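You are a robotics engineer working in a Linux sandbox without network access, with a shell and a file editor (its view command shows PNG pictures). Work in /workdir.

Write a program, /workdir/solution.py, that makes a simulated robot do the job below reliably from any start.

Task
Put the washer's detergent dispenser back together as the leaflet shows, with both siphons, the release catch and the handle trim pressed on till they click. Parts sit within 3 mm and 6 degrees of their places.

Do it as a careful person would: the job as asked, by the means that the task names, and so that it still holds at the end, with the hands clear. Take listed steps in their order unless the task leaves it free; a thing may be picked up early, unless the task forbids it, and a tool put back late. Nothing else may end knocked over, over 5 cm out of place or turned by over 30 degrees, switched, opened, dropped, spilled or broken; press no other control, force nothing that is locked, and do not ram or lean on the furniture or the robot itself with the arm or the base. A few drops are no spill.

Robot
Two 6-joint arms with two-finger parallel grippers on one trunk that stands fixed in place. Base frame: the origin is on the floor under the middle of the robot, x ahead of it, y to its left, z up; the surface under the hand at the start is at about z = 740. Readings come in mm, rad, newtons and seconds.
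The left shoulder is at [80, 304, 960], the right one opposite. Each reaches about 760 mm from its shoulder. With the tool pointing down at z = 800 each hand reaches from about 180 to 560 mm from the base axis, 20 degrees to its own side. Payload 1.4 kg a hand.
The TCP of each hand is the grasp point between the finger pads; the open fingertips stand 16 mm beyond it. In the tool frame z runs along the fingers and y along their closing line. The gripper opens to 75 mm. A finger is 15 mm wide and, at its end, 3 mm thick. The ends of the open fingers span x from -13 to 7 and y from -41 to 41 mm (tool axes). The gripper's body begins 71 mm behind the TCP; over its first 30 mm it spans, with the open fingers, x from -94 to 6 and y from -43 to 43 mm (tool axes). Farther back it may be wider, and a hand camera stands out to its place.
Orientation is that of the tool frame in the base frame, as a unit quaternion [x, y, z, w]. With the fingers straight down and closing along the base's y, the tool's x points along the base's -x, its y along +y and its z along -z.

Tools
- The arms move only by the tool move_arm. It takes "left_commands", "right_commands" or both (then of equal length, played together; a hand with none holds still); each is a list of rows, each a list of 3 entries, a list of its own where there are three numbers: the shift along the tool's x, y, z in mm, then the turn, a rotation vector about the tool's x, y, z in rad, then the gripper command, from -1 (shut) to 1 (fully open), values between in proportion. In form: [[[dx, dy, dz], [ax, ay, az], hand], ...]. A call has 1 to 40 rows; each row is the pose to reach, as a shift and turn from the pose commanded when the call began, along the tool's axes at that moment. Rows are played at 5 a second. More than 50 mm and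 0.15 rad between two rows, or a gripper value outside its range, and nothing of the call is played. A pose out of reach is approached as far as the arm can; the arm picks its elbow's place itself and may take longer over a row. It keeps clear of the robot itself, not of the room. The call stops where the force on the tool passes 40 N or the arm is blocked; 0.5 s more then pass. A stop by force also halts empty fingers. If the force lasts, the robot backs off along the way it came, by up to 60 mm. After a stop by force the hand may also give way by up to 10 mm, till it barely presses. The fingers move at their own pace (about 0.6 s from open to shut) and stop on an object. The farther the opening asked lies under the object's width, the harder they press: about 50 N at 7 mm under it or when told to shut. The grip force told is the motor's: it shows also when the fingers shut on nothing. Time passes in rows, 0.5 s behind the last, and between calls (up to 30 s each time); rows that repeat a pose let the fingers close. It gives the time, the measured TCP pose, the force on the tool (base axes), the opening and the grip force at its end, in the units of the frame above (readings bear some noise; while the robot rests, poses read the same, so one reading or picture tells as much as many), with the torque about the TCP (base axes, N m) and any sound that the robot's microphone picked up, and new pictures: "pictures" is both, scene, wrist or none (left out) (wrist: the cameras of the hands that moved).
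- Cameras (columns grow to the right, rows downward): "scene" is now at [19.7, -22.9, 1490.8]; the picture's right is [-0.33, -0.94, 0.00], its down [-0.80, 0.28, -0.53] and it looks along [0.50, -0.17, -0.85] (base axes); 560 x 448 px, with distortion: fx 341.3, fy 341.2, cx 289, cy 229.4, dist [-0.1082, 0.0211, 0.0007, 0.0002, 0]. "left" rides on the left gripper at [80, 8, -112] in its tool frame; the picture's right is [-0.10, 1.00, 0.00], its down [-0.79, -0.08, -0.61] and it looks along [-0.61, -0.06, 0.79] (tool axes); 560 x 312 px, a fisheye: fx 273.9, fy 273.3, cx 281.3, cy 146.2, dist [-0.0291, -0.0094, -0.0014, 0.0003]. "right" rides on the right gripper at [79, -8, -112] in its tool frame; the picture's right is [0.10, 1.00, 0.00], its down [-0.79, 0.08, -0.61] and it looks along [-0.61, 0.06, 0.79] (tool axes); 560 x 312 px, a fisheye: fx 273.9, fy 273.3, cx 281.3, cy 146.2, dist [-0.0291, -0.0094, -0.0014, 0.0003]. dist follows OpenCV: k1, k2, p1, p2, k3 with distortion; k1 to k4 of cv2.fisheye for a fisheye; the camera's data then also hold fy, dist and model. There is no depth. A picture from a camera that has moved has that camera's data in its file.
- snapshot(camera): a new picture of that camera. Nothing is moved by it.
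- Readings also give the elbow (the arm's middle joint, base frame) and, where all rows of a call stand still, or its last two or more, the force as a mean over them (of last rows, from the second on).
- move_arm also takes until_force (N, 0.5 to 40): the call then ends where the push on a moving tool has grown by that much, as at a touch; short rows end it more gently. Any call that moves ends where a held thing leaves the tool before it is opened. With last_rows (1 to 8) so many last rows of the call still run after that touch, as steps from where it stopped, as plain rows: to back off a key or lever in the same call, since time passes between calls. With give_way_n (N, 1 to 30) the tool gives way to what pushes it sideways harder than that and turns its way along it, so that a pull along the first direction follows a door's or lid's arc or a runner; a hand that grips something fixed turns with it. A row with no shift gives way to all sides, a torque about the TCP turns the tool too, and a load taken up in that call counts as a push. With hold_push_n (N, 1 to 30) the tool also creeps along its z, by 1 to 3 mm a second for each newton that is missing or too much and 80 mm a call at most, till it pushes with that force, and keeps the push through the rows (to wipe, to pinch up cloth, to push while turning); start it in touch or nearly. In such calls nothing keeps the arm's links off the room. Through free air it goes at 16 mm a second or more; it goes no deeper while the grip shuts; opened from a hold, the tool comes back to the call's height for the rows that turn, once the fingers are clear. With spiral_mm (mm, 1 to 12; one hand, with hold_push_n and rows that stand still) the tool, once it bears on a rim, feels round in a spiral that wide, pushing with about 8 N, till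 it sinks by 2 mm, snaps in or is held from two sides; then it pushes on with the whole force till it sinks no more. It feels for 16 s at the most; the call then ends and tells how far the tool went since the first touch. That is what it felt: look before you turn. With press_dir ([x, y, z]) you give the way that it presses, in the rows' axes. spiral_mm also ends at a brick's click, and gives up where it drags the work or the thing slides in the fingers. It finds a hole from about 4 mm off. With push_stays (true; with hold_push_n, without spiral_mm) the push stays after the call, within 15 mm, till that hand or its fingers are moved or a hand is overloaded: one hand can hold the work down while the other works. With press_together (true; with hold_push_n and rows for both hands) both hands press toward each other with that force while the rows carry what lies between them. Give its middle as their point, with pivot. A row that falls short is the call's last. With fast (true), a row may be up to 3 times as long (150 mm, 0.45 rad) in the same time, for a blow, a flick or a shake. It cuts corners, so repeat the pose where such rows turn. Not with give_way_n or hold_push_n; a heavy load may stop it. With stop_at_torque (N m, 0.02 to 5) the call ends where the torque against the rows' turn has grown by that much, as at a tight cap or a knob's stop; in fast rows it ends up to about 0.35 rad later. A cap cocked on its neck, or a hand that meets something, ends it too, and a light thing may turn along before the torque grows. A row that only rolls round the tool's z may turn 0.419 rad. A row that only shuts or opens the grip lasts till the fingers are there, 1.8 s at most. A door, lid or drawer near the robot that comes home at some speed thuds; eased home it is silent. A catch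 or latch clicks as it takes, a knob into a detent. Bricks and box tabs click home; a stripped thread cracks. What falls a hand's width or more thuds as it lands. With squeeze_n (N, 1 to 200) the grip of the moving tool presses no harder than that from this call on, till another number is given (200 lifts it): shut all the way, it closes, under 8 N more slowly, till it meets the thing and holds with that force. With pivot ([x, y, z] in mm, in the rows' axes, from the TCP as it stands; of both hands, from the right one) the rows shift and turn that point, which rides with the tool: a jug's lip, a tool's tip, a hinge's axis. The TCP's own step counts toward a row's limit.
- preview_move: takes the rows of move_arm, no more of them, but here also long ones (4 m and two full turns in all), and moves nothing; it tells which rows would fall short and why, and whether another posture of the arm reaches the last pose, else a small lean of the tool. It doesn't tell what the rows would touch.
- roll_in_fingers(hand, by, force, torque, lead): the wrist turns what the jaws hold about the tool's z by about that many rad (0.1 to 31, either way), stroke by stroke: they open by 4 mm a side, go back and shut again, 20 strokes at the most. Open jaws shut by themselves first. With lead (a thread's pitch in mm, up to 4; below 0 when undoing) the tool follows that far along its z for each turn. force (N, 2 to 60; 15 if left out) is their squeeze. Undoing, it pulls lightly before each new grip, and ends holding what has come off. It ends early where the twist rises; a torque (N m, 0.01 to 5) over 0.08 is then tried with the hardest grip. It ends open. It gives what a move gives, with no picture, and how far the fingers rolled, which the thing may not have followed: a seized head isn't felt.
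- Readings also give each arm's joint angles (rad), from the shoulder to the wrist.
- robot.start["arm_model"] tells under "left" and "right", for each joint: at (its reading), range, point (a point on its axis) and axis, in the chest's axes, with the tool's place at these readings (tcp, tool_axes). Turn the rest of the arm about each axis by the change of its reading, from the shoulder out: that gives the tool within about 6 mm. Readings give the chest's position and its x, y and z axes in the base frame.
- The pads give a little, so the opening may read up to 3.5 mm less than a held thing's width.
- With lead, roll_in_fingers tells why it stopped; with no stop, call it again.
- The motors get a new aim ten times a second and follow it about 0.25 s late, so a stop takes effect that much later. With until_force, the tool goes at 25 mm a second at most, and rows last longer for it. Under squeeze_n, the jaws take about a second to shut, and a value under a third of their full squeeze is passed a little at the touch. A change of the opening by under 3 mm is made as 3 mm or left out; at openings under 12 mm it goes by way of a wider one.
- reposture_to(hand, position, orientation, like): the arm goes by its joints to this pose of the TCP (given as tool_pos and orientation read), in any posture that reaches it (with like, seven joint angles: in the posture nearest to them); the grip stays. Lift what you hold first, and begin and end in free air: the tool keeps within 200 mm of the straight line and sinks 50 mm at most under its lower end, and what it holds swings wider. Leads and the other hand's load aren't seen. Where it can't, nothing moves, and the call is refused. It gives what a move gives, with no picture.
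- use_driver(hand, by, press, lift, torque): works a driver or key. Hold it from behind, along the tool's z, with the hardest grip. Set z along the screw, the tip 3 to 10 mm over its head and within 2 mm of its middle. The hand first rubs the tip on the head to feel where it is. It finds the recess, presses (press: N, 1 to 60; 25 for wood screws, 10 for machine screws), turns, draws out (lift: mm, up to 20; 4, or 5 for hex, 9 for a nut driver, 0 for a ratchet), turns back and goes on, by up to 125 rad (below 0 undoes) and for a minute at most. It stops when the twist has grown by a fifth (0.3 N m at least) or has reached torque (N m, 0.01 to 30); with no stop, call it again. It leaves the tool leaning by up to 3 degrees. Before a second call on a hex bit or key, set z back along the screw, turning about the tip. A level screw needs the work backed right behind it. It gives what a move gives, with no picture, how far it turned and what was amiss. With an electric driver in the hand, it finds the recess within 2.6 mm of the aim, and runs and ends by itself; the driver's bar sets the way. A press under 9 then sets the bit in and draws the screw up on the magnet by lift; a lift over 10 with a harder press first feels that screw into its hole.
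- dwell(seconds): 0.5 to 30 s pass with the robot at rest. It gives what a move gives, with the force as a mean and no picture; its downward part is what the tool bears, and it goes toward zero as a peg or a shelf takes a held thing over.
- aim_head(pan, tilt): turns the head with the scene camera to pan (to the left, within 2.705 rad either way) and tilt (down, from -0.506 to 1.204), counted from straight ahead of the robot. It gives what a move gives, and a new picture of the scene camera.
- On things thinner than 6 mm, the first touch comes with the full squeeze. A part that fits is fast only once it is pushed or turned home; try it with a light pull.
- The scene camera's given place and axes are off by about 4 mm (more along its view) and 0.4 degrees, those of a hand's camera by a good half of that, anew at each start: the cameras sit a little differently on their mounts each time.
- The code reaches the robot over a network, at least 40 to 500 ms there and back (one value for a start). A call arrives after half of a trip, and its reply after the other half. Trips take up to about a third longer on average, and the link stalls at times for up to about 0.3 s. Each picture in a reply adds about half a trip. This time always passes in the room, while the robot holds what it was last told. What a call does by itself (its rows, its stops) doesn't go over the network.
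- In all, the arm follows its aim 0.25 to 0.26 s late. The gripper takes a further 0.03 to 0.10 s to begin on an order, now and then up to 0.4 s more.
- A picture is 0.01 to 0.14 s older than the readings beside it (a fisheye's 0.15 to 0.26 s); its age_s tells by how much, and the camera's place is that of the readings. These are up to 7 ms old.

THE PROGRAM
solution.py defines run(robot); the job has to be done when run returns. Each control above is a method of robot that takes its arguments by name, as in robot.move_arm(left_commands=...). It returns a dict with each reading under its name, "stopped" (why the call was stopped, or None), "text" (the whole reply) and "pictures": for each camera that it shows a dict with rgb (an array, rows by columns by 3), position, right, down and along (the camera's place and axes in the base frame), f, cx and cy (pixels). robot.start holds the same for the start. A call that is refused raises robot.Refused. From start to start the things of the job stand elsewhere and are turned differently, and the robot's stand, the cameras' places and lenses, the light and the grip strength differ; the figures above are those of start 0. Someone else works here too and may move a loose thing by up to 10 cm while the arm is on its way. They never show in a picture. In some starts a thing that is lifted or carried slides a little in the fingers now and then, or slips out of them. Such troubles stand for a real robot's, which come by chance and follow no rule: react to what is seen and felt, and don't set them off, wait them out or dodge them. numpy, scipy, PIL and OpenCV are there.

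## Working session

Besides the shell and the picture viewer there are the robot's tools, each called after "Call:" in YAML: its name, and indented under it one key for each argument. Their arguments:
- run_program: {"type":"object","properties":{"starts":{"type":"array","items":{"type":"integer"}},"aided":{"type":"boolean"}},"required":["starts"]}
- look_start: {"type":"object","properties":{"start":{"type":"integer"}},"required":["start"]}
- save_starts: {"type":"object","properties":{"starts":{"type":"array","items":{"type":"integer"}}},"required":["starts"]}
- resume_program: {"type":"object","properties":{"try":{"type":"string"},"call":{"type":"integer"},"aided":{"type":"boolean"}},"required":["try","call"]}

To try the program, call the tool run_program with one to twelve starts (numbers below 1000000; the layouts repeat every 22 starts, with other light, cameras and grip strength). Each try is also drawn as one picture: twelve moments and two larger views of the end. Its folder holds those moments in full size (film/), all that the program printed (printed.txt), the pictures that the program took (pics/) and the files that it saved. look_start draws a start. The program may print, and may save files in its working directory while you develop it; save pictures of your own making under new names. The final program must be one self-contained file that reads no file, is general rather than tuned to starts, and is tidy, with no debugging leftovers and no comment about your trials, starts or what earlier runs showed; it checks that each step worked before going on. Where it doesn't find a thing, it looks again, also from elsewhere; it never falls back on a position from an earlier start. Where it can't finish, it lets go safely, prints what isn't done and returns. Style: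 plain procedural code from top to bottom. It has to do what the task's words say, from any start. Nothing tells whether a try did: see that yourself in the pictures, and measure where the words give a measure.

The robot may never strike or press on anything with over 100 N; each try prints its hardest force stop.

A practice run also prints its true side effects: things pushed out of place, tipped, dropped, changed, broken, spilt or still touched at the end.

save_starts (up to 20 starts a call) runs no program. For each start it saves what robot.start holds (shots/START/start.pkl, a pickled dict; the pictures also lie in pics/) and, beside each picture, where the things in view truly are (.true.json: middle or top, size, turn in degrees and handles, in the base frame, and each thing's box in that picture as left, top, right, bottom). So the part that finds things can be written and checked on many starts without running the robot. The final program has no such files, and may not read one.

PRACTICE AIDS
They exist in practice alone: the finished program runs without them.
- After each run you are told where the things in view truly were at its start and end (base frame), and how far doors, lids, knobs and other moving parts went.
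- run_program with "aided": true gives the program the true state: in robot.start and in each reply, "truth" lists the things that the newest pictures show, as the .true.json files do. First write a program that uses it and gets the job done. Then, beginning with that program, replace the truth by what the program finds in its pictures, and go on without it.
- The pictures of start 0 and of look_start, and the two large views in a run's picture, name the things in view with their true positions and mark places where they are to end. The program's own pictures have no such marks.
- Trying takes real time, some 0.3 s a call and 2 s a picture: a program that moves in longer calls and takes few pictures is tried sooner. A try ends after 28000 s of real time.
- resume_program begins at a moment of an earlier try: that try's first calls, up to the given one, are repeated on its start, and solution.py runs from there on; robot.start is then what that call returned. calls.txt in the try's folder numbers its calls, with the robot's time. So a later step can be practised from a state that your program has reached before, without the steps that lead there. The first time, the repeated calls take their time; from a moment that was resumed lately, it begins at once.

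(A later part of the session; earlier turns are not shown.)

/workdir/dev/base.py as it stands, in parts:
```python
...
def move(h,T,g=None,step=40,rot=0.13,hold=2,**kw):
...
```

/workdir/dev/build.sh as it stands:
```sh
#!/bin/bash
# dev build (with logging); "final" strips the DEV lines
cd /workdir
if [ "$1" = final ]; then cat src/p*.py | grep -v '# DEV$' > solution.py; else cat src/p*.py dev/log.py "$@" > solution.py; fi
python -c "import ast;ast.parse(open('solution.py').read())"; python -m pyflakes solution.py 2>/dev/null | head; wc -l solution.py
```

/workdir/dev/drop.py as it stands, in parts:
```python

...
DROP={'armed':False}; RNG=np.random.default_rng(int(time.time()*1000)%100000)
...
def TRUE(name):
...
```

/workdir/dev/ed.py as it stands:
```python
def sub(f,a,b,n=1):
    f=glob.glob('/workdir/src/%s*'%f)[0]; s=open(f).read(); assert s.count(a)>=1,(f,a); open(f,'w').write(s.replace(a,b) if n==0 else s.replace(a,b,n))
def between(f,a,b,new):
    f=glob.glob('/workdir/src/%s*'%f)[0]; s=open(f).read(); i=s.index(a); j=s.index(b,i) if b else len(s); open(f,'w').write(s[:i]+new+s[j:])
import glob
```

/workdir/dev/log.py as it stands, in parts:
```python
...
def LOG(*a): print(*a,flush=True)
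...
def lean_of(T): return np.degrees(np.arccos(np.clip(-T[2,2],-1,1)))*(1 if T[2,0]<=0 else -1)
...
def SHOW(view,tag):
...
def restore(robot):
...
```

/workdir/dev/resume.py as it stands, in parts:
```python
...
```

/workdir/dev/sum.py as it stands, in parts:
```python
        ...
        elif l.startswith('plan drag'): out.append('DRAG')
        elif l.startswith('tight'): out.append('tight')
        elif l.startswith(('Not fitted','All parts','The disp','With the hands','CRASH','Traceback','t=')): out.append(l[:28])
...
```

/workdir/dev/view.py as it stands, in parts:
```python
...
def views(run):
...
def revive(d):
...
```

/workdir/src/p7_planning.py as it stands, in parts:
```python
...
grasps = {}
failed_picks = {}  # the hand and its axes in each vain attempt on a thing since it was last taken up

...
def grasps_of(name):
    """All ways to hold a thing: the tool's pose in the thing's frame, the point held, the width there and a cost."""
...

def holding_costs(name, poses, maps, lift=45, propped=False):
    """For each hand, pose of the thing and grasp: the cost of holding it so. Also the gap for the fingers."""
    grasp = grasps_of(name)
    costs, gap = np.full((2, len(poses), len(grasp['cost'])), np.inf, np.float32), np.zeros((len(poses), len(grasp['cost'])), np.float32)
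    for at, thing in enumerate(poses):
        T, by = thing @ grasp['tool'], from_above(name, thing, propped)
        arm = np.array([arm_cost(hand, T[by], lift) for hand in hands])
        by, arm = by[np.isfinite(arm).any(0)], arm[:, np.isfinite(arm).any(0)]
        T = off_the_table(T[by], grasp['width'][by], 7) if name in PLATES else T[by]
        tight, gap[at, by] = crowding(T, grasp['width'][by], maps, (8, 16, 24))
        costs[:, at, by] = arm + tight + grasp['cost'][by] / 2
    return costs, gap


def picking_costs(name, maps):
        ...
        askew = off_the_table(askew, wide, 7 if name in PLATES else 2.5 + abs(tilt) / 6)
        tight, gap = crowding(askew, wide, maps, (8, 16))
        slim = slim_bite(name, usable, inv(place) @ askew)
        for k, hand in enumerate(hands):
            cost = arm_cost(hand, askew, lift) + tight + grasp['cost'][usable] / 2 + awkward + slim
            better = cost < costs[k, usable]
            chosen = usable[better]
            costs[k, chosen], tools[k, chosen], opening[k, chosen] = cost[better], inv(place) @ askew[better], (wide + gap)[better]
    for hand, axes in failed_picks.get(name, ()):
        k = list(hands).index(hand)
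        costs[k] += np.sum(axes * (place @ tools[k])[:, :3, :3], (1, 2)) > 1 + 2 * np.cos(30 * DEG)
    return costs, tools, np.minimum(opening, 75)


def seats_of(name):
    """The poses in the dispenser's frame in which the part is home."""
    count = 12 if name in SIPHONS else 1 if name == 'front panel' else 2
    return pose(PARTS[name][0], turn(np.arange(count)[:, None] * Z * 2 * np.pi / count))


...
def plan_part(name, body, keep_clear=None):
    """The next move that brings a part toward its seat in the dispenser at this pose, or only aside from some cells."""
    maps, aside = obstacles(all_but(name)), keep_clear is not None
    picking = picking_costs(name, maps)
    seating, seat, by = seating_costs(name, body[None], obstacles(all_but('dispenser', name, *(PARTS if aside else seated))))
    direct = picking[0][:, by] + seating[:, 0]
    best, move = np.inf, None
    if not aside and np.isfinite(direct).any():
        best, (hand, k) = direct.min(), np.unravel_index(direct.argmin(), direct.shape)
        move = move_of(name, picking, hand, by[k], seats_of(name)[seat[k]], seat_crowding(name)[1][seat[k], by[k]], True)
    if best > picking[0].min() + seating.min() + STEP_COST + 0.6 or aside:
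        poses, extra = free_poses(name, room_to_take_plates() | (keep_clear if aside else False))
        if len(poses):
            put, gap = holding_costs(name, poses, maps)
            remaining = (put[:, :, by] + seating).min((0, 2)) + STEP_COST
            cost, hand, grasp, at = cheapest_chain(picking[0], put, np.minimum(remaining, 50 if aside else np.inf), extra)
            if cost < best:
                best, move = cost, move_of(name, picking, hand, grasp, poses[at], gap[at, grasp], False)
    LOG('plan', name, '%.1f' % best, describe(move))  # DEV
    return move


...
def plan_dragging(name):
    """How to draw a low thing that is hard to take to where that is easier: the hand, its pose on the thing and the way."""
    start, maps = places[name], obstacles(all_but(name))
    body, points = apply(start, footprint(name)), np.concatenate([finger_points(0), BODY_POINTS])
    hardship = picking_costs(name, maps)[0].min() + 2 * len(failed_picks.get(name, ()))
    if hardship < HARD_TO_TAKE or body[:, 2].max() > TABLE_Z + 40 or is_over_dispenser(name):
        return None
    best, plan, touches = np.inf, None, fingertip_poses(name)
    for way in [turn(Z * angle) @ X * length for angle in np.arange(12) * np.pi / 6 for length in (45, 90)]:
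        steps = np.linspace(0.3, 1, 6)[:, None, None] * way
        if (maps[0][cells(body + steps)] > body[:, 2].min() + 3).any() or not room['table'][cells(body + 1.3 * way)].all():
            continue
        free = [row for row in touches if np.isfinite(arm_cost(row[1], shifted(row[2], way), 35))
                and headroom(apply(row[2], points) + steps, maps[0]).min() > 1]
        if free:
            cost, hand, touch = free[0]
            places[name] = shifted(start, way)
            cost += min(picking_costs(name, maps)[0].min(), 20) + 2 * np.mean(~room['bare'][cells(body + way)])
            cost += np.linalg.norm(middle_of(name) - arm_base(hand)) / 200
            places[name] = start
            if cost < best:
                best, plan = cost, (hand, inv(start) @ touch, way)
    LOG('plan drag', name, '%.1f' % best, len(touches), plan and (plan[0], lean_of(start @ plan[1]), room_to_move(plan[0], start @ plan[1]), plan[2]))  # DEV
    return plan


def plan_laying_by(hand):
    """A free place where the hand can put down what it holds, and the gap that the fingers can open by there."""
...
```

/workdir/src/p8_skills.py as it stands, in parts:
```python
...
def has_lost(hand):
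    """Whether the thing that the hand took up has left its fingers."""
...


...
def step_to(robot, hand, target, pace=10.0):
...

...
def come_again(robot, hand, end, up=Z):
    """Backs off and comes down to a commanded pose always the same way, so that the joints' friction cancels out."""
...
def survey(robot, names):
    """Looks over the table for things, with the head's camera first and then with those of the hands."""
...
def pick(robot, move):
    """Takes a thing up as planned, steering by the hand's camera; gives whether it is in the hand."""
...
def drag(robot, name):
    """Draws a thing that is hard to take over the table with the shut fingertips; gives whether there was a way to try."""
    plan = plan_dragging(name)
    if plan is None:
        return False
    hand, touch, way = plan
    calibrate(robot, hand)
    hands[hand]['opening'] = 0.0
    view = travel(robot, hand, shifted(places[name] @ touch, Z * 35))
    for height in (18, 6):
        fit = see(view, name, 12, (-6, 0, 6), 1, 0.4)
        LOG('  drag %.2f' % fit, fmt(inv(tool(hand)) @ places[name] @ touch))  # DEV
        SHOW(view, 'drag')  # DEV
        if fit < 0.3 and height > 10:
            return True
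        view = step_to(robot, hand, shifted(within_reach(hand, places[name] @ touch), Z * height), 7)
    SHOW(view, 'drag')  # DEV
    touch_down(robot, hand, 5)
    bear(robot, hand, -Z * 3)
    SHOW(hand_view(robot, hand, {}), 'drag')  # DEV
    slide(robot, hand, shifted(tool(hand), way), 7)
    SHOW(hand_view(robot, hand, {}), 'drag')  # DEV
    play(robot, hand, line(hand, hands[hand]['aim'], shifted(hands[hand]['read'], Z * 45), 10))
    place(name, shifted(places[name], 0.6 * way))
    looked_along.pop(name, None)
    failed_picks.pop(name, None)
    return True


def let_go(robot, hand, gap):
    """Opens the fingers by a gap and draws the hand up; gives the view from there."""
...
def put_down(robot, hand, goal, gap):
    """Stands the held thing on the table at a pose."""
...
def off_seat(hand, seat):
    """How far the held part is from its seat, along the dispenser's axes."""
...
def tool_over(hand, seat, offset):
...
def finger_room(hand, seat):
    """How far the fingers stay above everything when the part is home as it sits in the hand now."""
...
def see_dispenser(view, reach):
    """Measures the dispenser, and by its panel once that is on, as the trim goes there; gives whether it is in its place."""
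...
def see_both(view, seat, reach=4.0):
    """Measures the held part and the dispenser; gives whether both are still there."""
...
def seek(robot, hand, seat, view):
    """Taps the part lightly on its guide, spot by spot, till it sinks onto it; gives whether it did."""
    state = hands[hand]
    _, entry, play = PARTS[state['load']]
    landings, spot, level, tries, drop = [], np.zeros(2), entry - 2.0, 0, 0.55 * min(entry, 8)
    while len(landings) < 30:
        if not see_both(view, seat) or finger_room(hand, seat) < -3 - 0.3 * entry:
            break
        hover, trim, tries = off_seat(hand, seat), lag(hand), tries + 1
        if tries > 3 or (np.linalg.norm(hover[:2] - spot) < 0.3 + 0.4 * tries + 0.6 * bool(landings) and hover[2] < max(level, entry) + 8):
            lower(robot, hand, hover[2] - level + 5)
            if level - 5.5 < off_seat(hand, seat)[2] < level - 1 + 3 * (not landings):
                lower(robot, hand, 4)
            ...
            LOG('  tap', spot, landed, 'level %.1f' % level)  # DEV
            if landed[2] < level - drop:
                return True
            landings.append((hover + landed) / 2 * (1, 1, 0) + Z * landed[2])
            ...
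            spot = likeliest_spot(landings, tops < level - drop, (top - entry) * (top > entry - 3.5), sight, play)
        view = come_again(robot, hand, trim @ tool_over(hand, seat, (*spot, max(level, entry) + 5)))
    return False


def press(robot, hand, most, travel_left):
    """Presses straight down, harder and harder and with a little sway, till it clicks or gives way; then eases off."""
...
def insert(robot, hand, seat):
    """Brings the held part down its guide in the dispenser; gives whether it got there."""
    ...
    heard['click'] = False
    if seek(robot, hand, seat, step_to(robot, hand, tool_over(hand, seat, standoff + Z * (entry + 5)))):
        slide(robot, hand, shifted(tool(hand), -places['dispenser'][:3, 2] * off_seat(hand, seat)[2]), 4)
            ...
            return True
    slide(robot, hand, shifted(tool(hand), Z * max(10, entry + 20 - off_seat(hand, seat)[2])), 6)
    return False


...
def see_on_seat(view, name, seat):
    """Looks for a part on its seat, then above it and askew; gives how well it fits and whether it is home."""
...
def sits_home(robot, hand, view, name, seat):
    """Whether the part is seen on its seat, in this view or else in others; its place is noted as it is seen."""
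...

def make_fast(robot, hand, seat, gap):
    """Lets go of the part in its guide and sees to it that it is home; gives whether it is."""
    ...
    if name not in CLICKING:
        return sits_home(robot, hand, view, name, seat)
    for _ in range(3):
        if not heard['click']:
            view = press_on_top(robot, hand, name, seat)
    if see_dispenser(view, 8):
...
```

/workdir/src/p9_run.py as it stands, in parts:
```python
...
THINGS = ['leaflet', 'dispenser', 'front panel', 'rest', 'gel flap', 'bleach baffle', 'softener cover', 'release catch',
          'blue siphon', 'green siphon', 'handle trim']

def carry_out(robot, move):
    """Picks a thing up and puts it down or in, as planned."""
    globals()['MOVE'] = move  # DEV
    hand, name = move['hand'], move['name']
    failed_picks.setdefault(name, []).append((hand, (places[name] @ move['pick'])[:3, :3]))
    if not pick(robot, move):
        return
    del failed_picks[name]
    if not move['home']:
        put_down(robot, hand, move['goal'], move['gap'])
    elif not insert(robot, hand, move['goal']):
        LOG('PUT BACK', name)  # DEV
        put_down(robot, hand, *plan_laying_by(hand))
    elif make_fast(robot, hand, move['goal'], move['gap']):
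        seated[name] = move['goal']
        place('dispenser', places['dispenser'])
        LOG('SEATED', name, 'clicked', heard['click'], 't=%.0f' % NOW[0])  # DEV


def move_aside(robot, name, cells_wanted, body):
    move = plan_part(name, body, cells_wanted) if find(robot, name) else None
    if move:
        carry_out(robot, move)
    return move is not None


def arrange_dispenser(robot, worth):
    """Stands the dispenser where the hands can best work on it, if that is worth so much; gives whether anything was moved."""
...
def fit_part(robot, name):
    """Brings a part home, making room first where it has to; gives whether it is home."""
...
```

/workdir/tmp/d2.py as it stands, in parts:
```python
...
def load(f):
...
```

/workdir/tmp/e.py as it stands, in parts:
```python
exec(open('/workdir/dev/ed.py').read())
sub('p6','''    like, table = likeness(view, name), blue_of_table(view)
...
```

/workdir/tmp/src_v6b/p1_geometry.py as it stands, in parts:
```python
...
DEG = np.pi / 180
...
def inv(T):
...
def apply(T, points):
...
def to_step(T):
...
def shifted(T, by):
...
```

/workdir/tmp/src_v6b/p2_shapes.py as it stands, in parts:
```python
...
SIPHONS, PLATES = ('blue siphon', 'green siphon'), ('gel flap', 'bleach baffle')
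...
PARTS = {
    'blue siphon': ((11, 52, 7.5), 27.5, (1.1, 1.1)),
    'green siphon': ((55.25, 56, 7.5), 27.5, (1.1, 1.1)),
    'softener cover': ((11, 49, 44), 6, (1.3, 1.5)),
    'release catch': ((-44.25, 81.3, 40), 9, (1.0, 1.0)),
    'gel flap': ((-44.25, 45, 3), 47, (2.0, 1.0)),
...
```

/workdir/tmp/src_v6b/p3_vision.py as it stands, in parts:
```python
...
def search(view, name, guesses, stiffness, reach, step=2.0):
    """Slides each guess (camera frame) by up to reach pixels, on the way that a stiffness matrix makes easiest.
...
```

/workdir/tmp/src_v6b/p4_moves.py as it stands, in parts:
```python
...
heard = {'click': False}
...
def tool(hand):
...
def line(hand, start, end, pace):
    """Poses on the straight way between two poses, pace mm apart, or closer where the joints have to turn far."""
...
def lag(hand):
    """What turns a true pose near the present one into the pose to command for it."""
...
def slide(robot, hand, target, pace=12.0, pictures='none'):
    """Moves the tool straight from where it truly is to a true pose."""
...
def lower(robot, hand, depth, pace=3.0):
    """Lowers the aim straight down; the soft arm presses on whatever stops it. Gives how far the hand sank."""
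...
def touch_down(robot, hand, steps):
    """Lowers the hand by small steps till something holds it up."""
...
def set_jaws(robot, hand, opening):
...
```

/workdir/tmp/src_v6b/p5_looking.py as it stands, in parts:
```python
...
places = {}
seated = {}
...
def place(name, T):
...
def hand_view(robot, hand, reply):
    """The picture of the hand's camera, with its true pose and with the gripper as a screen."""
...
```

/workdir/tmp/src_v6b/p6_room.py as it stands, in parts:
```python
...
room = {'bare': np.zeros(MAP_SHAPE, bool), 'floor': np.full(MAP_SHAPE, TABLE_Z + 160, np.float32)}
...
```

```bash
cd /workdir && grep -h "tap \|SEATED\|PUT BACK" runs/032_start265/printed.txt | sed 's/#[0-9]* //g' | sed -n 6,20p; echo; grep -h "tap \|SEATED\|PUT BACK" runs/032_start278/printed.txt | sed 's/#[0-9]* //g' | sed -n 5,24p; echo; grep -h "tap \|SEATED\|PUT BACK" runs/032_start284/printed.txt | sed 's/#[0-9]* //g' | sed -n 8,26p; grep -B2 -A2 "tight" runs/032_start278/printed.txt runs/032_start282/printed.txt | cut -c14-190
```

```text
SEATED softener cover clicked False t=807
  tap [0. 0.] [-0.1  0.3  7. ] level 7.0
  tap [0.2 2. ] [0.4 2.3 4.9] level 7.0
  tap [0.  3.2] [-0.5  3.5  7.5] level 6.0
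  tap [ 0.5 -0.5] [ 0.3 -0.5  7.4] level 7.3
  tap [-0.8  1.8] [-0.5  1.   7.3] level 7.4
  tap [-0.8 -1.5] [-0.4 -2.   7.4] level 7.4
  tap [1.2 0.5] [0.7 0.3 7.3] level 7.4
  tap [-1.  2.] [-0.3  3.3  7.5] level 7.4
  tap [-1.2 -1. ] [-2.2 -0.3  7. ] level 7.4
  tap [-1.2  2. ] [-1.9  3.2  8. ] level 7.4
  tap [1.5 3.2] [1.3 3.9 7.4] level 7.4
  tap [-1.2  1.8] [-1.6  1.3  1.6] level 7.4
SEATED release catch clicked True t=985
  tap [0. 0.] [ 0.3 -0.1 36.1] level 45.0

  tap [0. 0.] [-0.8 -1.1  1.2] level 4.0
  tap [0.  1.2] [-1.2  1.9  4.2] level 3.0
  tap [1.  1.2] [0.1 2.4 4.5] level 4.2
  tap [1. 0.] [-0.6 -0.8  2.1] level 4.4
  tap [1.5 0.5] [-0.2  1.2  4.1] level 4.2
  tap [0.2 4. ] [0.2 6.  4.4] level 4.2
  tap [-0.2 -2.8] [-0.9 -3.6  7.6] level 4.2
  tap [-0.2  0.2] [-0.5  0.7  4.7] level 7.6
  tap [0. 0.] [-0.5  0.4  2. ] level 7.6
SEATED softener cover clicked False t=730
  tap [0. 0.] [0.1 0.  7.4] level 7.0
  tap [-0.2 -2. ] [-0.9 -3.3  8.1] level 7.4
  tap [-0.2 -1.5] [-0.6 -2.   8. ] level 7.8
  tap [0.  1.2] [-1.1  2.4  8.1] level 8.0
  tap [0.2 1. ] [-0.3  1.9  7.6] level 8.0
  tap [-1.  -0.5] [-0.6 -1.3  8.4] level 8.0
  tap [-0.8  0.2] [-1.   0.4  2.2] level 8.0
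SEATED release catch clicked True t=1095
  tap [0. 0.] [-0.6  0.3 35.8] level 45.0
SEATED gel flap clicked False t=1141

  tap [0. 0.] [-0.3 -1.2 11.3] level 7.0
  tap [0.  1.2] [ 0.7  2.2 11.7] level 11.3
  tap [-0.5  1. ] [-1.4  1.6 11.4] level 11.5
  tap [0.  0.5] [-0.6 -0.9 11.4] level 11.4
  tap [0.2 0.5] [ 0.  -0.4 11.2] level 11.4
  tap [-0.2  3.2] [-0.4  4.2 10.8] level 11.4
  tap [0.8 0.5] [0.  2.1 3.6] level 11.4
SEATED release catch clicked True t=758
  tap [0. 0.] [ 0.  -0.2 38.6] level 45.0
SEATED gel flap clicked False t=812
  tap [0. 0.] [-0.2  2.  45.8] level 45.0
  tap [-0.5 -0.2] [-1.6  0.4 44.9] level 45.8
  tap [ 1.  -0.5] [ 0.4 -0.2 44.8] level 45.3
  tap [-3.   0.8] [-2.3  1.8 44.7] level 44.9
  tap [-1.  -1.5] [-1.1 -2.6 44.6] level 44.9
  tap [-3.  -0.5] [-1.2  0.5 44.2] level 44.8
  tap [2.2 0. ] [ 4.5 -0.4 38.7] level 44.8
SEATED bleach baffle clicked False t=907
  tap [0. 0.] [ 0.7 -0.9 12.1] level 20.0
t278/printed.txt-#22 inspect blue siphon right 0.93 [579.5  61.1 749. ] [ 1. -0.  0.]
t278/printed.txt-#23 mouth blue siphon 0.0 2.67
t278/printed.txt:tight route -348.9184599014234
t278/printed.txt-inspect blue siphon left 0.80 [576.6  55.8 749. ] [ 1. -0. -0.]
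t278/printed.txt-#24 mouth blue siphon 35.0 0.57

t278/printed.txt-#158 mouth release catch 22.0 0.14
t278/printed.txt-plan release catch 1.4 left w30+24 lean 0->0 skew 0 roll -7->102 m 0.51 0.27 to SEAT up [ 0. -0.  1.] yaw 90 gap 9
t278/printed.txt:tight route -348.9402103337188
t278/printed.txt-  pick 0.96 [-4.4 -1.4 50.9][-0.   0.   0.4] anchor [ 2.4 -3.1  0.7]
t278/printed.txt-#159   pick 0.96 [ 1.9 -1.8 19.2][0.1 0.4 0.2] anchor [ 2.5 -3.1  0.8]

t282/printed.txt-#52 mouth green siphon 35.0 0.27
t282/printed.txt-plan green siphon 4.5 right w18+24 lean 49->-39 skew 0 roll -76->-23 m 0.68 0.27 to [ 250. -495.] up [0. 0. 1.] yaw 90 gap 24
t282/printed.txt:tight route -281.974719304229
t282/printed.txt-  pick 0.79 [23.6  1.8 46.5][ 1.  -0.2  1.1] anchor [ 0.4 -0.7 -0.7]
t282/printed.txt-#53   pick 0.63 [ 6.4  1.6 17. ][-2.9  0.2 -2.6] anchor [-1.9  2.  -2.7]

t282/printed.txt-#348 inspect bleach baffle right 0.84 [ 429.8 -498.7  772. ] [0. 0. 1.]
t282/printed.txt-#349 plan bleach baffle 0.0 right w4+24 lean 0->0 skew 0 roll 29->-11 m 0.56 0.63 to SEAT up [0. 0. 1.] yaw -48 gap 9
t282/printed.txt:tight route 4.249781117354246
t282/printed.txt-  pick 0.94 [ 2.4  0.5 52.4][ 0.8 -0.1 -0.4] anchor [-0.2  3.5 -0.5]
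t282/printed.txt-#350   pick 0.89 [ 4.3  0.4 17.9][0.1 0.2 0.1] anchor [-0.2  3.3 -0.4]
```

```bash
cd /workdir && cat > tmp/t1.py <<'E'
import sys,zlib,time; A=sys.argv; __name__='x'; exec(open('/workdir/dev/view.py').read())
import re
n='release catch'
for d in sorted(glob.glob('/workdir/runs/028_*')+glob.glob('/workdir/runs/032_*')):
    txt=open(d+'/printed.txt',errors='replace').read(); m=re.search(r'#(\d+) SEATED release',txt)
    if not m: continue
    V=views(d.split('/')[-1]); i=int(m.group(1)); out=[]
    calls=[]; f=open(d+'/calls.pkl','rb')
    while True:
        try: calls.append(pickle.load(f))
        except EOFError: break
    for k in range(i-2,i+1):
        t={x['name']:x for x in V[k]['truth']}; dd=t.get('detergent dispenser'); c=t.get(n)
        out.append('%s %s'%(V[k]['tag'],(c['yaw']-dd['yaw']+90)%180-90 if c and dd else None))
    v=revive(V[i-1]); room.update(pickle.loads(zlib.decompress(V[i-1]['room']))); h=v['hand']
    rel=inv(places['dispenser'])@tool(h)
    cs=[c for c in calls if V[i-1]['time']<=c['time']<=V[i]['time']][:-2]
    yaws=[to_step(c['read']@inv(cs[0]['read']))[5]/DEG for c in cs]; 
    tip=[apply(c['read'],Z*16) for c in cs]; k0=min(range(len(cs)),key=lambda k:abs(tip[k][2]-tip[-1][2]-2.5))
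    print(d[-3:],*out,'| lean %.0f'%lean_of(rel),'toolx',rel[:2,0].round(1),'yaw',np.round(yaws,1)[[k0,-1]],'slide',(places['dispenser'][:3,:3].T@(tip[-1]-tip[k0])).round(1))
E
timeout 500 python tmp/t1.py
```

```text
220 ins -1.0 top 0.0 home 0.0 | lean -10 toolx [0. 1.] yaw [0.1 0.2] slide [ 1.4 -0.4 -1.5]
223 ins 1.0 top 0.0 home 1.0 | lean -1 toolx [-0.  1.] yaw [0.  0.3] slide [ 0.5 -1.  -1.7]
227 ins 3.0 top 4.0 home 5.0 | lean 0 toolx [-0.1  1. ] yaw [0. 0.] slide [ 0.7  1.7 -2.2]
229 ins 0.0 top 0.0 home 0.0 | lean 10 toolx [-0. -1.] yaw [-0.  -0.1] slide [ 1.1 -0.5 -1.8]
230 ins 0.0 top 0.0 home 1.0 | lean -1 toolx [-0.  1.] yaw [-0.  -0.2] slide [ 3.1 -3.3 -4. ]
231 ins -1.0 top 0.0 home 1.0 | lean -1 toolx [-0.  1.] yaw [0.1 0.1] slide [ 0.8 -1.  -1.6]
232 ins 0.0 top 0.0 home -1.0 | lean 10 toolx [-0. -1.] yaw [-0.  -0.1] slide [ 0.  -2.1 -2.2]
236 ins 0.0 top 1.0 home 1.0 | lean -0 toolx [0. 1.] yaw [-0.  -0.3] slide [-0.4 -0.3 -1.8]
238 ins 1.0 top -1.0 home 0.0 | lean -2 toolx [-0.  1.] yaw [0.1 0.2] slide [ 0.9 -2.4 -3.4]
239 ins 0.0 top 1.0 home 1.0 | lean 1 toolx [0. 1.] yaw [ 0.  -0.1] slide [-0.  -1.9 -2.9]
241 ins 0.0 top 0.0 home -2.0 | lean -1 toolx [ 0. -1.] yaw [-0.  -0.4] slide [ 0.3  0.1 -2.5]
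265 ins 0.0 top -1.0 home -2.0 | lean 10 toolx [-0. -1.] yaw [ 0.  -0.1] slide [-0.1 -0.6 -1.5]
266 ins 0.0 top -1.0 home -2.0 | lean -0 toolx [ 0. -1.] yaw [-0.  -0.2] slide [-1.4  0.3 -2.3]
268 ins 0.0 top 0.0 home -1.0 | lean 9 toolx [0. 1.] yaw [-0.  -0.2] slide [-1.7 -1.7 -1.4]
269 ins 0.0 top 0.0 home 0.0 | lean 9 toolx [0. 1.] yaw [-0.   0.2] slide [ 0.7 -2.6 -1.7]
270 ins 0.0 top 0.0 home 0.0 | lean -0 toolx [-0. -1.] yaw [-0.  0.] slide [-0.2  0.3 -1.5]
272 ins 0.0 top -4.0 home -4.0 | lean 0 toolx [-0.  1.] yaw [-0.   0.2] slide [-2.4  0.2 -3.7]
277 ins 0.0 top -1.0 home -1.0 | lean -1 toolx [-0.  1.] yaw [-0.   0.2] slide [ 1.2 -2.1 -3.3]
278 ins 0.0 top 2.0 home 3.0 | lean 1 toolx [-0.  1.] yaw [0.  0.2] slide [ 0.   0.6 -2.3]
279 ins 1.0 top 0.0 home 1.0 | lean -2 toolx [-0.  1.] yaw [0. 0.] slide [-0.2 -0.3 -2.3]
281 ins 1.0 top 5.0 home 5.0 | lean -2 toolx [-0.  1.] yaw [-0.   0.1] slide [-1.   0.8 -3.4]
282 ins 0.0 top -2.0 home -1.0 | lean -2 toolx [-0.  1.] yaw [0.  0.2] slide [-0.9 -1.6 -2.5]
284 ins -1.0 top -1.0 home 0.0 | lean -1 toolx [0. 1.] yaw [0.1 0.5] slide [ 0.8  0.7 -1.6]
```

```bash
cd /workdir && python - <<'E'
exec(open('dev/ed.py').read())
# seek gives the level
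sub('p8','''    """Taps the part lightly on its guide, spot by spot, till it sinks onto it; gives whether it did."""''',
'''    """Taps the part lightly on its guide, spot by spot, till it sinks onto it; gives the height it sank from, or None."""''')
sub('p8','''            if landed[2] < level - drop:
                return True''','''            if landed[2] < level - drop:
                return level''')
sub('p8','''(*spot, max(level, entry) + 5)))
    return False''','''(*spot, max(level, entry) + 5)))
    return None''')
between('p8',"    if seek(robot, hand, seat, step_to(","    slide(robot, hand, shifted(tool(hand), Z * max(10, entry + 20",'''    level = seek(robot, hand, seat, step_to(robot, hand, tool_over(hand, seat, standoff + Z * (entry + 5))))
    if level is not None:
        home = np.clip(level - entry, 0, 4)  # the pictures put the seat as much too low as they do the guide's top
        slide(robot, hand, shifted(tool(hand), -places['dispenser'][:3, 2] * (off_seat(hand, seat)[2] - home)), 4)
        touch_down(robot, hand, 4)
        if off_seat(hand, seat)[2] > home + 4.5 and finger_room(hand, seat) > 0:
            press(robot, hand, 8, off_seat(hand, seat)[2])
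            touch_down(robot, hand, 3)
        see_both(hand_view(robot, hand, {}), seat)
        off = off_seat(hand, seat)
        if not has_lost(hand) and off[2] < home + max(5, 0.5 * entry) and np.linalg.norm(off[:2]) < 6:
            lower(robot, hand, -5)
            return True
''')
sub('p8','def make_fast','''def square_up(robot, hand, view, name, seat, gap):
    """Grips a part again that has turned on its peg as it was let go, which turns it back into line."""
    for _ in range(3):
        if heard['click'] or not see_dispenser(view, 8) or see_on_seat(view, name, seat)[0] < 0.6:
            break
        if abs(to_step(inv(places['dispenser'] @ seat) @ places[name])[5]) < 2.5 * DEG:
            break
        LOG('SQUARE')  # DEV
        for height in (20, 2.5):
            view = come_again(robot, hand, lag(hand) @ tool_over(hand, seat, Z * height))
        SHOW(view, 'square')  # DEV
        set_jaws(robot, hand, 0)
        view = let_go(robot, hand, gap)


def make_fast''')
sub('p8','''        return sits_home(robot, hand, view, name, seat)
    for _ in range(3):''','''        return sits_home(robot, hand, view, name, seat)
    if name == 'release catch':
        square_up(robot, hand, view, name, seat, gap)
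    for _ in range(3):''')
# failure memory
sub('p7',"failed_picks = {}  # the hand and its axes in each vain attempt on a thing since it was last taken up",
"attempts = {}  # for the steps 'take' and 'seat' on a thing: the hand and its axes in each attempt since the last that worked")
sub('p7','def holding_costs','''def failures(step, name, T):
    """For each hand and pose of the tool: how often a step on a thing has failed with the tool turned about so."""
    return sum(np.equal(list(hands), hand)[:, None] & (np.sum(axes * T[..., :3, :3], (-2, -1)) > 1 + 2 * np.cos(30 * DEG))
               for hand, axes in attempts.get((step, name), ()))


def holding_costs''')
between('p7',"    for hand, axes in failed_picks.get(name, ()):","def seats_of","""    return costs + failures('take', name, place @ tools), tools, np.minimum(opening, 75)


""")
sub('p7',"len(failed_picks.get(name, ()))","len(attempts.get(('take', name), ()))")
sub('p7',"""    direct = picking[0][:, by] + seating[:, 0]
""","""    seating[:, 0] += 0.7 * failures('seat', name, body @ seats_of(name)[seat] @ grasps_of(name)['tool'][by])
    direct = picking[0][:, by] + seating[:, 0]
""")
sub('p8',"    failed_picks.pop(name, None)\n","    attempts.pop(('take', name), None)\n")
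between('p9','def carry_out','def move_aside','''def carry_out(robot, move):
    """Picks a thing up and puts it down or in, as planned."""
    globals()['MOVE'] = move  # DEV
    hand, name = move['hand'], move['name']
    attempts.setdefault(('take', name), []).append((hand, (places[name] @ move['pick'])[:3, :3]))
    if not pick(robot, move):
        return
    del attempts['take', name]
    if not move['home']:
        put_down(robot, hand, move['goal'], move['gap'])
        return
    attempts.setdefault(('seat', name), []).append((hand, (places['dispenser'] @ move['goal'] @ move['held'])[:3, :3]))
    if not insert(robot, hand, move['goal']):
        LOG('PUT BACK', name)  # DEV
        put_down(robot, hand, *plan_laying_by(hand))
    elif make_fast(robot, hand, move['goal'], move['gap']):
        del attempts['seat', name]
        seated[name] = move['goal']
        place('dispenser', places['dispenser'])
        LOG('SEATED', name, 'clicked', heard['click'], 't=%.0f' % NOW[0])  # DEV


''')
E
grep -n "failed_picks" src/*.py; python -c "
import numpy as np; print(np.__version__, np.equal(['left','right'],'left'))"; dev/build.sh; sed -i "s/        elif l.startswith('tight')/        elif l.startswith('SQUARE'): out.append('SQ')\n        elif l.startswith('tight')/" dev/sum.py
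grep -n "SEATED release\|SEATED soft" runs/032_start281/printed.txt | cut -c1-60; awk '/SEATED softener/{f=1} f{print} /SEATED release/{exit}' runs/032_start281/printed.txt | cut -c1-100 | tail -16
```

```text
2.3.5 [ True False]
2185 solution.py
132:#79 SEATED softener cover clicked False t=561
159:#93 SEATED release catch clicked True t=647
#86   ins 0.87 0.74 [-0.6 -4.1 13.9] [ 0.1 -0.2  0.4] hand 29.0 [ 0.6 -0.1  2.8][ 0.   0.1 -0. ]
#87   ins 0.80 0.73 [ 0.4  0.3 14.5] [ 0.1 -0.1 -0.2] hand 29.0 [ 0.7 -0.1  2.8][ 0.1  0.1 -0. ]
#88   tap [0. 0.] [-0.8  1.6  6.9] level 7.0
  ins 0.82 0.71 [ 0.2  0.2 14. ] [-0.1 -0.1 -0.1] hand 29.0 [ 0.6 -0.1  2.8][ 0.1  0.  -0. ]
#89   ins 0.83 0.76 [ 0.1 -1.  13.9] [0.  0.  0.1] hand 29.0 [0.7 0.  2.9][ 0.  0. -0.]
#90   tap [ 0.  -1.2] [ 0.4 -0.7 -0.1] level 6.9
  ins 0.78 0.96 [-0.1 -0.5  0. ] [-2.  -1.1  0.1] hand 29.0 [0.9 0.  3.1][-0.   0.2 -0. ]
#91 #92   press 5 [-0.5  1.3  4.4] [ 0.4 -0.1  0.2] False
  press 8 [ 1.2 -0.5  7.8] [-1.7  2.5 -0.5] False
  press 10 [-0.9 -0.4  9. ] [-1.3  0.1 -0.8] False
  press 12 [-0.1 -0.3 11.5] [-1.1  2.1 -1.4] False
  press 15 [ 1.2  0.9 13.4] [-4.9  0.2 -2.4] False
   >> heard: snap [-0.6  0.3 16.5] t=641
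  press 18 [-0.6  0.3 16.5] [-2.3  0.  -3.1] True
  home? release catch 0.92 [-0.1  0.3 -0. ][0.  0.  4.7]
#93 SEATED release catch clicked True t=647
```

```bash
cd /workdir && cat > dev/r2.py <<'E'

def run(robot):
    m=restore(robot); hand=m['hand']
    lower(robot,hand,-5)
    LOG(make_fast(robot,hand,m['goal'],m['gap']),[(t['name'],t['centre'],t['yaw']) for t in TRUTH if t['name'] in ('release catch','detergent dispenser')])
    LOG('t=%.0f' % NOW[0])
E
python dev/resume.py 032_start281 91 dev/r2.py
```

```text
2192 solution.py
/workdir/runs/032_start281 (0.0, '189 608.5 s move_arm')
```

Call:
resume_program:
  try: "032_start281"
  call: 189
  aided: true

```text
start 281: the program ran to its end; ended at 657 s after 25 calls; force stops 0; side effects: none; picture: runs/033_start281/film.png
truly, at the start (base frame, mm): detergent dispenser middle [622.0, -127.0, 768.0], turned -135.0 degrees; gel flap middle [763.0, 135.0, 779.0], turned -133.0 degrees; bleach baffle middle [695.0, 61.0, 779.0], turned -133.0 degrees; softener cover middle [279.0, -374.0, 753.0], turned -45.0 degrees; front panel middle [552.0, 166.0, 776.0], turned 8.0 degrees; blue siphon middle [519.0, -378.0, 749.0], turned 135.0 degrees; green siphon middle [494.0, -279.0, 749.0], turned 87.0 degrees; release catch middle [283.0, -290.0, 751.0], turned -31.0 degrees; handle trim middle [424.0, 6.0, 747.0], turned 13.0 degrees; drying mat middle [615.0, -120.0, 741.0], turned -135.0 degrees
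truly, at the end (base frame, mm): detergent dispenser middle [394.0, -160.0, 766.0], turned -161.0 degrees; gel flap middle [763.0, 135.0, 779.0], turned -133.0 degrees; bleach baffle middle [695.0, 61.0, 779.0], turned -133.0 degrees; softener cover middle [398.0, -210.0, 798.0], turned -161.0 degrees; front panel middle [552.0, 166.0, 776.0], turned 8.0 degrees; blue siphon middle [401.0, -213.0, 766.0], turned -81.0 degrees; green siphon middle [360.0, -231.0, 765.0], turned 169.0 degrees; release catch middle [462.0, -222.0, 793.0], turned 17.0 degrees; handle trim middle [424.0, 6.0, 747.0], turned 13.0 degrees; drying mat middle [615.0, -120.0, 741.0], turned -135.0 degrees; leaflet middle [892.0, -250.0, 873.0], turned -148.0 degrees; slotted rest middle [758.0, 71.0, 750.0], turned -133.0 degrees
  home? release catch 0.95 [-0.6  1.1  0.1][-0.  -0.1  5.3]
#0 SQUARE
#1   home? release catch 0.98 [0.1 1.  0.1][-0.   0.  -1.3]
#2 #3   press 5 [-1.9 -0.6  4.5] [ 0.4  0.4 -0.2] False
  press 8 [2.  0.1 6.8] [-3.5  0.7 -1.2] False
  press 10 [0.4 1.4 8.8] [-2.1 -1.2 -1.6] False
  press 12 [-1.   0.  11.7] [-0.9  1.3 -1.9] False
   >> heard: snap [ 1.  -0.8 12.8] t=651
  press 15 [ 1.  -0.8 12.8] [-4.5  1.2 -3.3] True
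  home? release catch 0.95 [ 0.1  0.3 -0.1][-0.  -0.  -2.2]
#4 True [('detergent dispenser', [394.0, -160.0, 766.0], -161.0), ('release catch', [462.0, -222.0, 793.0], 17.0)]
t=657
```

```bash
cd /workdir && grep -H "LOST\|thud\|left the\|slipped" runs/02[2-8]_*/printed.txt runs/032_*/printed.txt | sed 's/runs\///; s/\/printed.txt//; s/#[0-9]* //g' | cut -c1-230 | head -30; python tmp/d1.py 029 | grep -v "READY" | cut -c1-170 | head -70
```

```text
027_start204:   >> stopped in row 21 (left hand): the held thing left the tool; the commanded pose is now the measured one [-2.4  1.4  1.3] t=876
027_start204:LOST front panel 0.0
027_start213:   >> heard: thud | stopped in row 26 (right hand): the held thing left the tool; the commanded pose is now the measured one [ 0.8 -0.4  0. ] t=362
027_start213:LOST green siphon 0.0
028_start231:   >> stopped in row 11 (right hand): the held thing left the tool; the commanded pose is now the measured one [ 0.   0.1 -0.8] t=738
028_start231:LOST release catch 0.0
028_start232:   >> stopped in row 4 (left hand): the held thing left the tool; the commanded pose is now the measured one [0.1 0.1 0.3] t=745
028_start232:LOST front panel 0.0
028_start238:   >> heard: thud | stopped in row 39 (right hand): the held thing left the tool; the commanded pose is now the measured one [-0.2 -0.3 -0.3] t=245
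028_start238:LOST blue siphon 0.0
028_start238:   >> stopped in row 6 (left hand): the held thing left the tool; the commanded pose is now the measured one [-0.2  0.2  0.1] t=1129
== 243
  fropan NOMOVE 1 v82-98 h140 |  [ 0. -1. 0.] true [([627, 237, 758], -157, 102)] | [([627, 237, 758], -157, 102)]
  gelfla NOTFOUND 0 v104-117 h99 | None | [([565, 186, 770], -145, 101)]
  relcat NOMOVE 0 v122-124 h99 |  [0. 0. 1.] true [([469, 47, 781], 168, 1)] | [([469, 47, 781], 168, 1)]
== 244
  relcat NOMOVE 0 v40-42 h99 |  [-0. 0. 1.] true [([512, -254, 805], -101, 1)] | [([512, -254, 805], -101, 1)]
  sofcov NOMOVE 0 v58-67 h101 |  [0. 0. 1.] true [([449, -325, 804], 93, 9)] | [([449, -325, 804], 93, 9)]
  gelfla NOMOVE 0 v93-99 h102 |  [0. 1. 0.] true [([507, -48, 748], -3, 90)] | [([507, -48, 748], -3, 90)]
  fropan NOMOVE 0 v105-111 h105 |  [ 0. -1. 0.] true [([380, -98, 770], -52, 90)] | [([380, -98, 770], -52, 90)]
== 245
  fropan NOTFOUND 3 v89-116 h104 |  [ 0. -1. 0.] true [([436, 113, 765], 160, 89)] | [([436, 106, 766], 160, 74)]
  gelfla NOTFOUND 0 v123-135 h129 | None | [([442, 190, 753], 99, 105)]
  blebaf NOMOVE 0 v159-162 h99 |  [0. 1. 0.] true [([487, 211, 779], -76, 0)] | [([487, 211, 779], -76, 0)]
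== 246
  fropan NOMOVE 4 v113-138 h99 |  [ 0. -1. 0.] true [([345, -182, 754], -16, 90)] | [([345, -182, 754], -16, 90)]
  hantri NOMOVE 0 v-177 - | None | [([334, -144, 763], 162, 0)]
== 247
== 248
  relcat NOMOVE 0 v110-115 h99 |  [-0. -1. 0.] true [([359, -218, 756], -120, 91)] | [([359, -218, 756], -120, 91)]
  blebaf NOMOVE 0 v144-148 h77 |  [0. 1. 0.] true [([442, 16, 746], 165, 92)] | [([442, 16, 746], 165, 92)]
== 250
  fropan NOMOVE 2 v88-105 h102 |  [ 0. -1. 0.] true [([500, 264, 759], -112, 99)] | [([497, 270, 760], -122, 106)]
  gelfla NOTFOUND 0 v112-130 h83 | None | [([496, 52, 773], 105, 90)]
  hantri NOTFOUND 0 v154-164 h104 | None | [([420, 26, 801], -175, 90)]
== 255
  hantri NOMOVE 0 v-186 - | None | [([394, -15, 798], -2, 1)]
  blebaf NOTFOUND 0 v193-211 h99 | None | [([415, 58, 806], -156, 56)]
== 256
  relcat NOMOVE 0 v-55 - | None | [([712, -88, 751], 69, 0)]
  gelfla NOMOVE 0 v96-99 h82 |  [0. 1. 0.] true [([461, 407, 746], -142, 92)] | [([461, 407, 746], -142, 92)]
  hantri NOMOVE 0 v-121 - | None | [([457, 177, 750], 180, 0)]
  blebaf NOTFOUND 0 v126-140 h99 | None | [([525, 321, 809], -179, 64)]
== 257
  fropan NOTFOUND 0 v141-156 h107 | None | [([421, 11, 821], -167, 90)]
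  hantri NOMOVE 0 v-157 - | None | [([426, 12, 800], 14, 1)]
```

```bash
cd /workdir && cat > dev/x8.py <<'E'

def assemble(robot):
    survey(robot, [name for name in THINGS if name not in places])
    if 'dispenser' in places and not seated:
        arrange_dispenser(robot, 0)
    for name in PARTS:
        if name in seated: continue
        DROP['armed']=armed=RNG.random()<(0.2 if name in SIPHONS else 0.85 if name in PLATES or name=='front panel' else 0.55)
        ok=fit_part(robot,name)
        LOG('RESULT',name,'OK' if ok else 'FAILED','dropped' if armed and not DROP['armed'] else '-',TRUE(name),'t=%.0f'%NOW[0])
        DROP['armed']=False
        if name=='front panel' and not ok: break
E
cat > tmp/d2.py <<'E'
import sys,glob,re
for d in sorted(glob.glob('/workdir/runs/%s_*'%sys.argv[1])):
    print('==',d[-3:],'L%d'%(int(d[-3:])%22)); drop=None; n=0; ev=[]
    for l in open(d+'/printed.txt',errors='replace'):
        m=re.findall(r'#(\d+) ',l); n=int(m[-1]) if m else n
        l=re.sub(r'^(#\d+ )+','',l).strip()
        if l.startswith('FORCED'): drop=re.search(r'height (\S+)',l).group(1); n0=n; ev=[]
        if l.startswith('inspect') and drop: ev.append('i' if float(re.search(r' (-?\d\.\d\d) ',l).group(1))>=0.62 else 'u')
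        if l.startswith('plan drag'): ev.append('D')
        elif l.startswith('plan'): ev.append('N' if 'NO MOVE' in l else 'S' if 'SEAT' in l else 'P')
        if l.startswith('lifted'): ev.append('+')
        if l.startswith('PUT BACK'): ev.append('B')
        if l.startswith('CRASH'): print('  CRASH')
        if l.startswith('>>') and 'stopped' in l and 'left the tool' not in l: ev.append('!')
        if l.startswith('RESULT'):
            a=l.split()
            if drop or a[3]!='OK': print(' ',a[1][:3]+a[2][:3],a[3],'v%s-%d'%(n0 if drop else '',n),'h%s'%drop,''.join(ev),'' if a[3]=='OK' else re.search(r'\[\(.*|\[\]',l).group(0).replace('.0','').split(' t=')[0])
            drop=None; ev=[]
E
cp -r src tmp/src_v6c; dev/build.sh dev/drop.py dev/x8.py
```

```text
2216 solution.py
```

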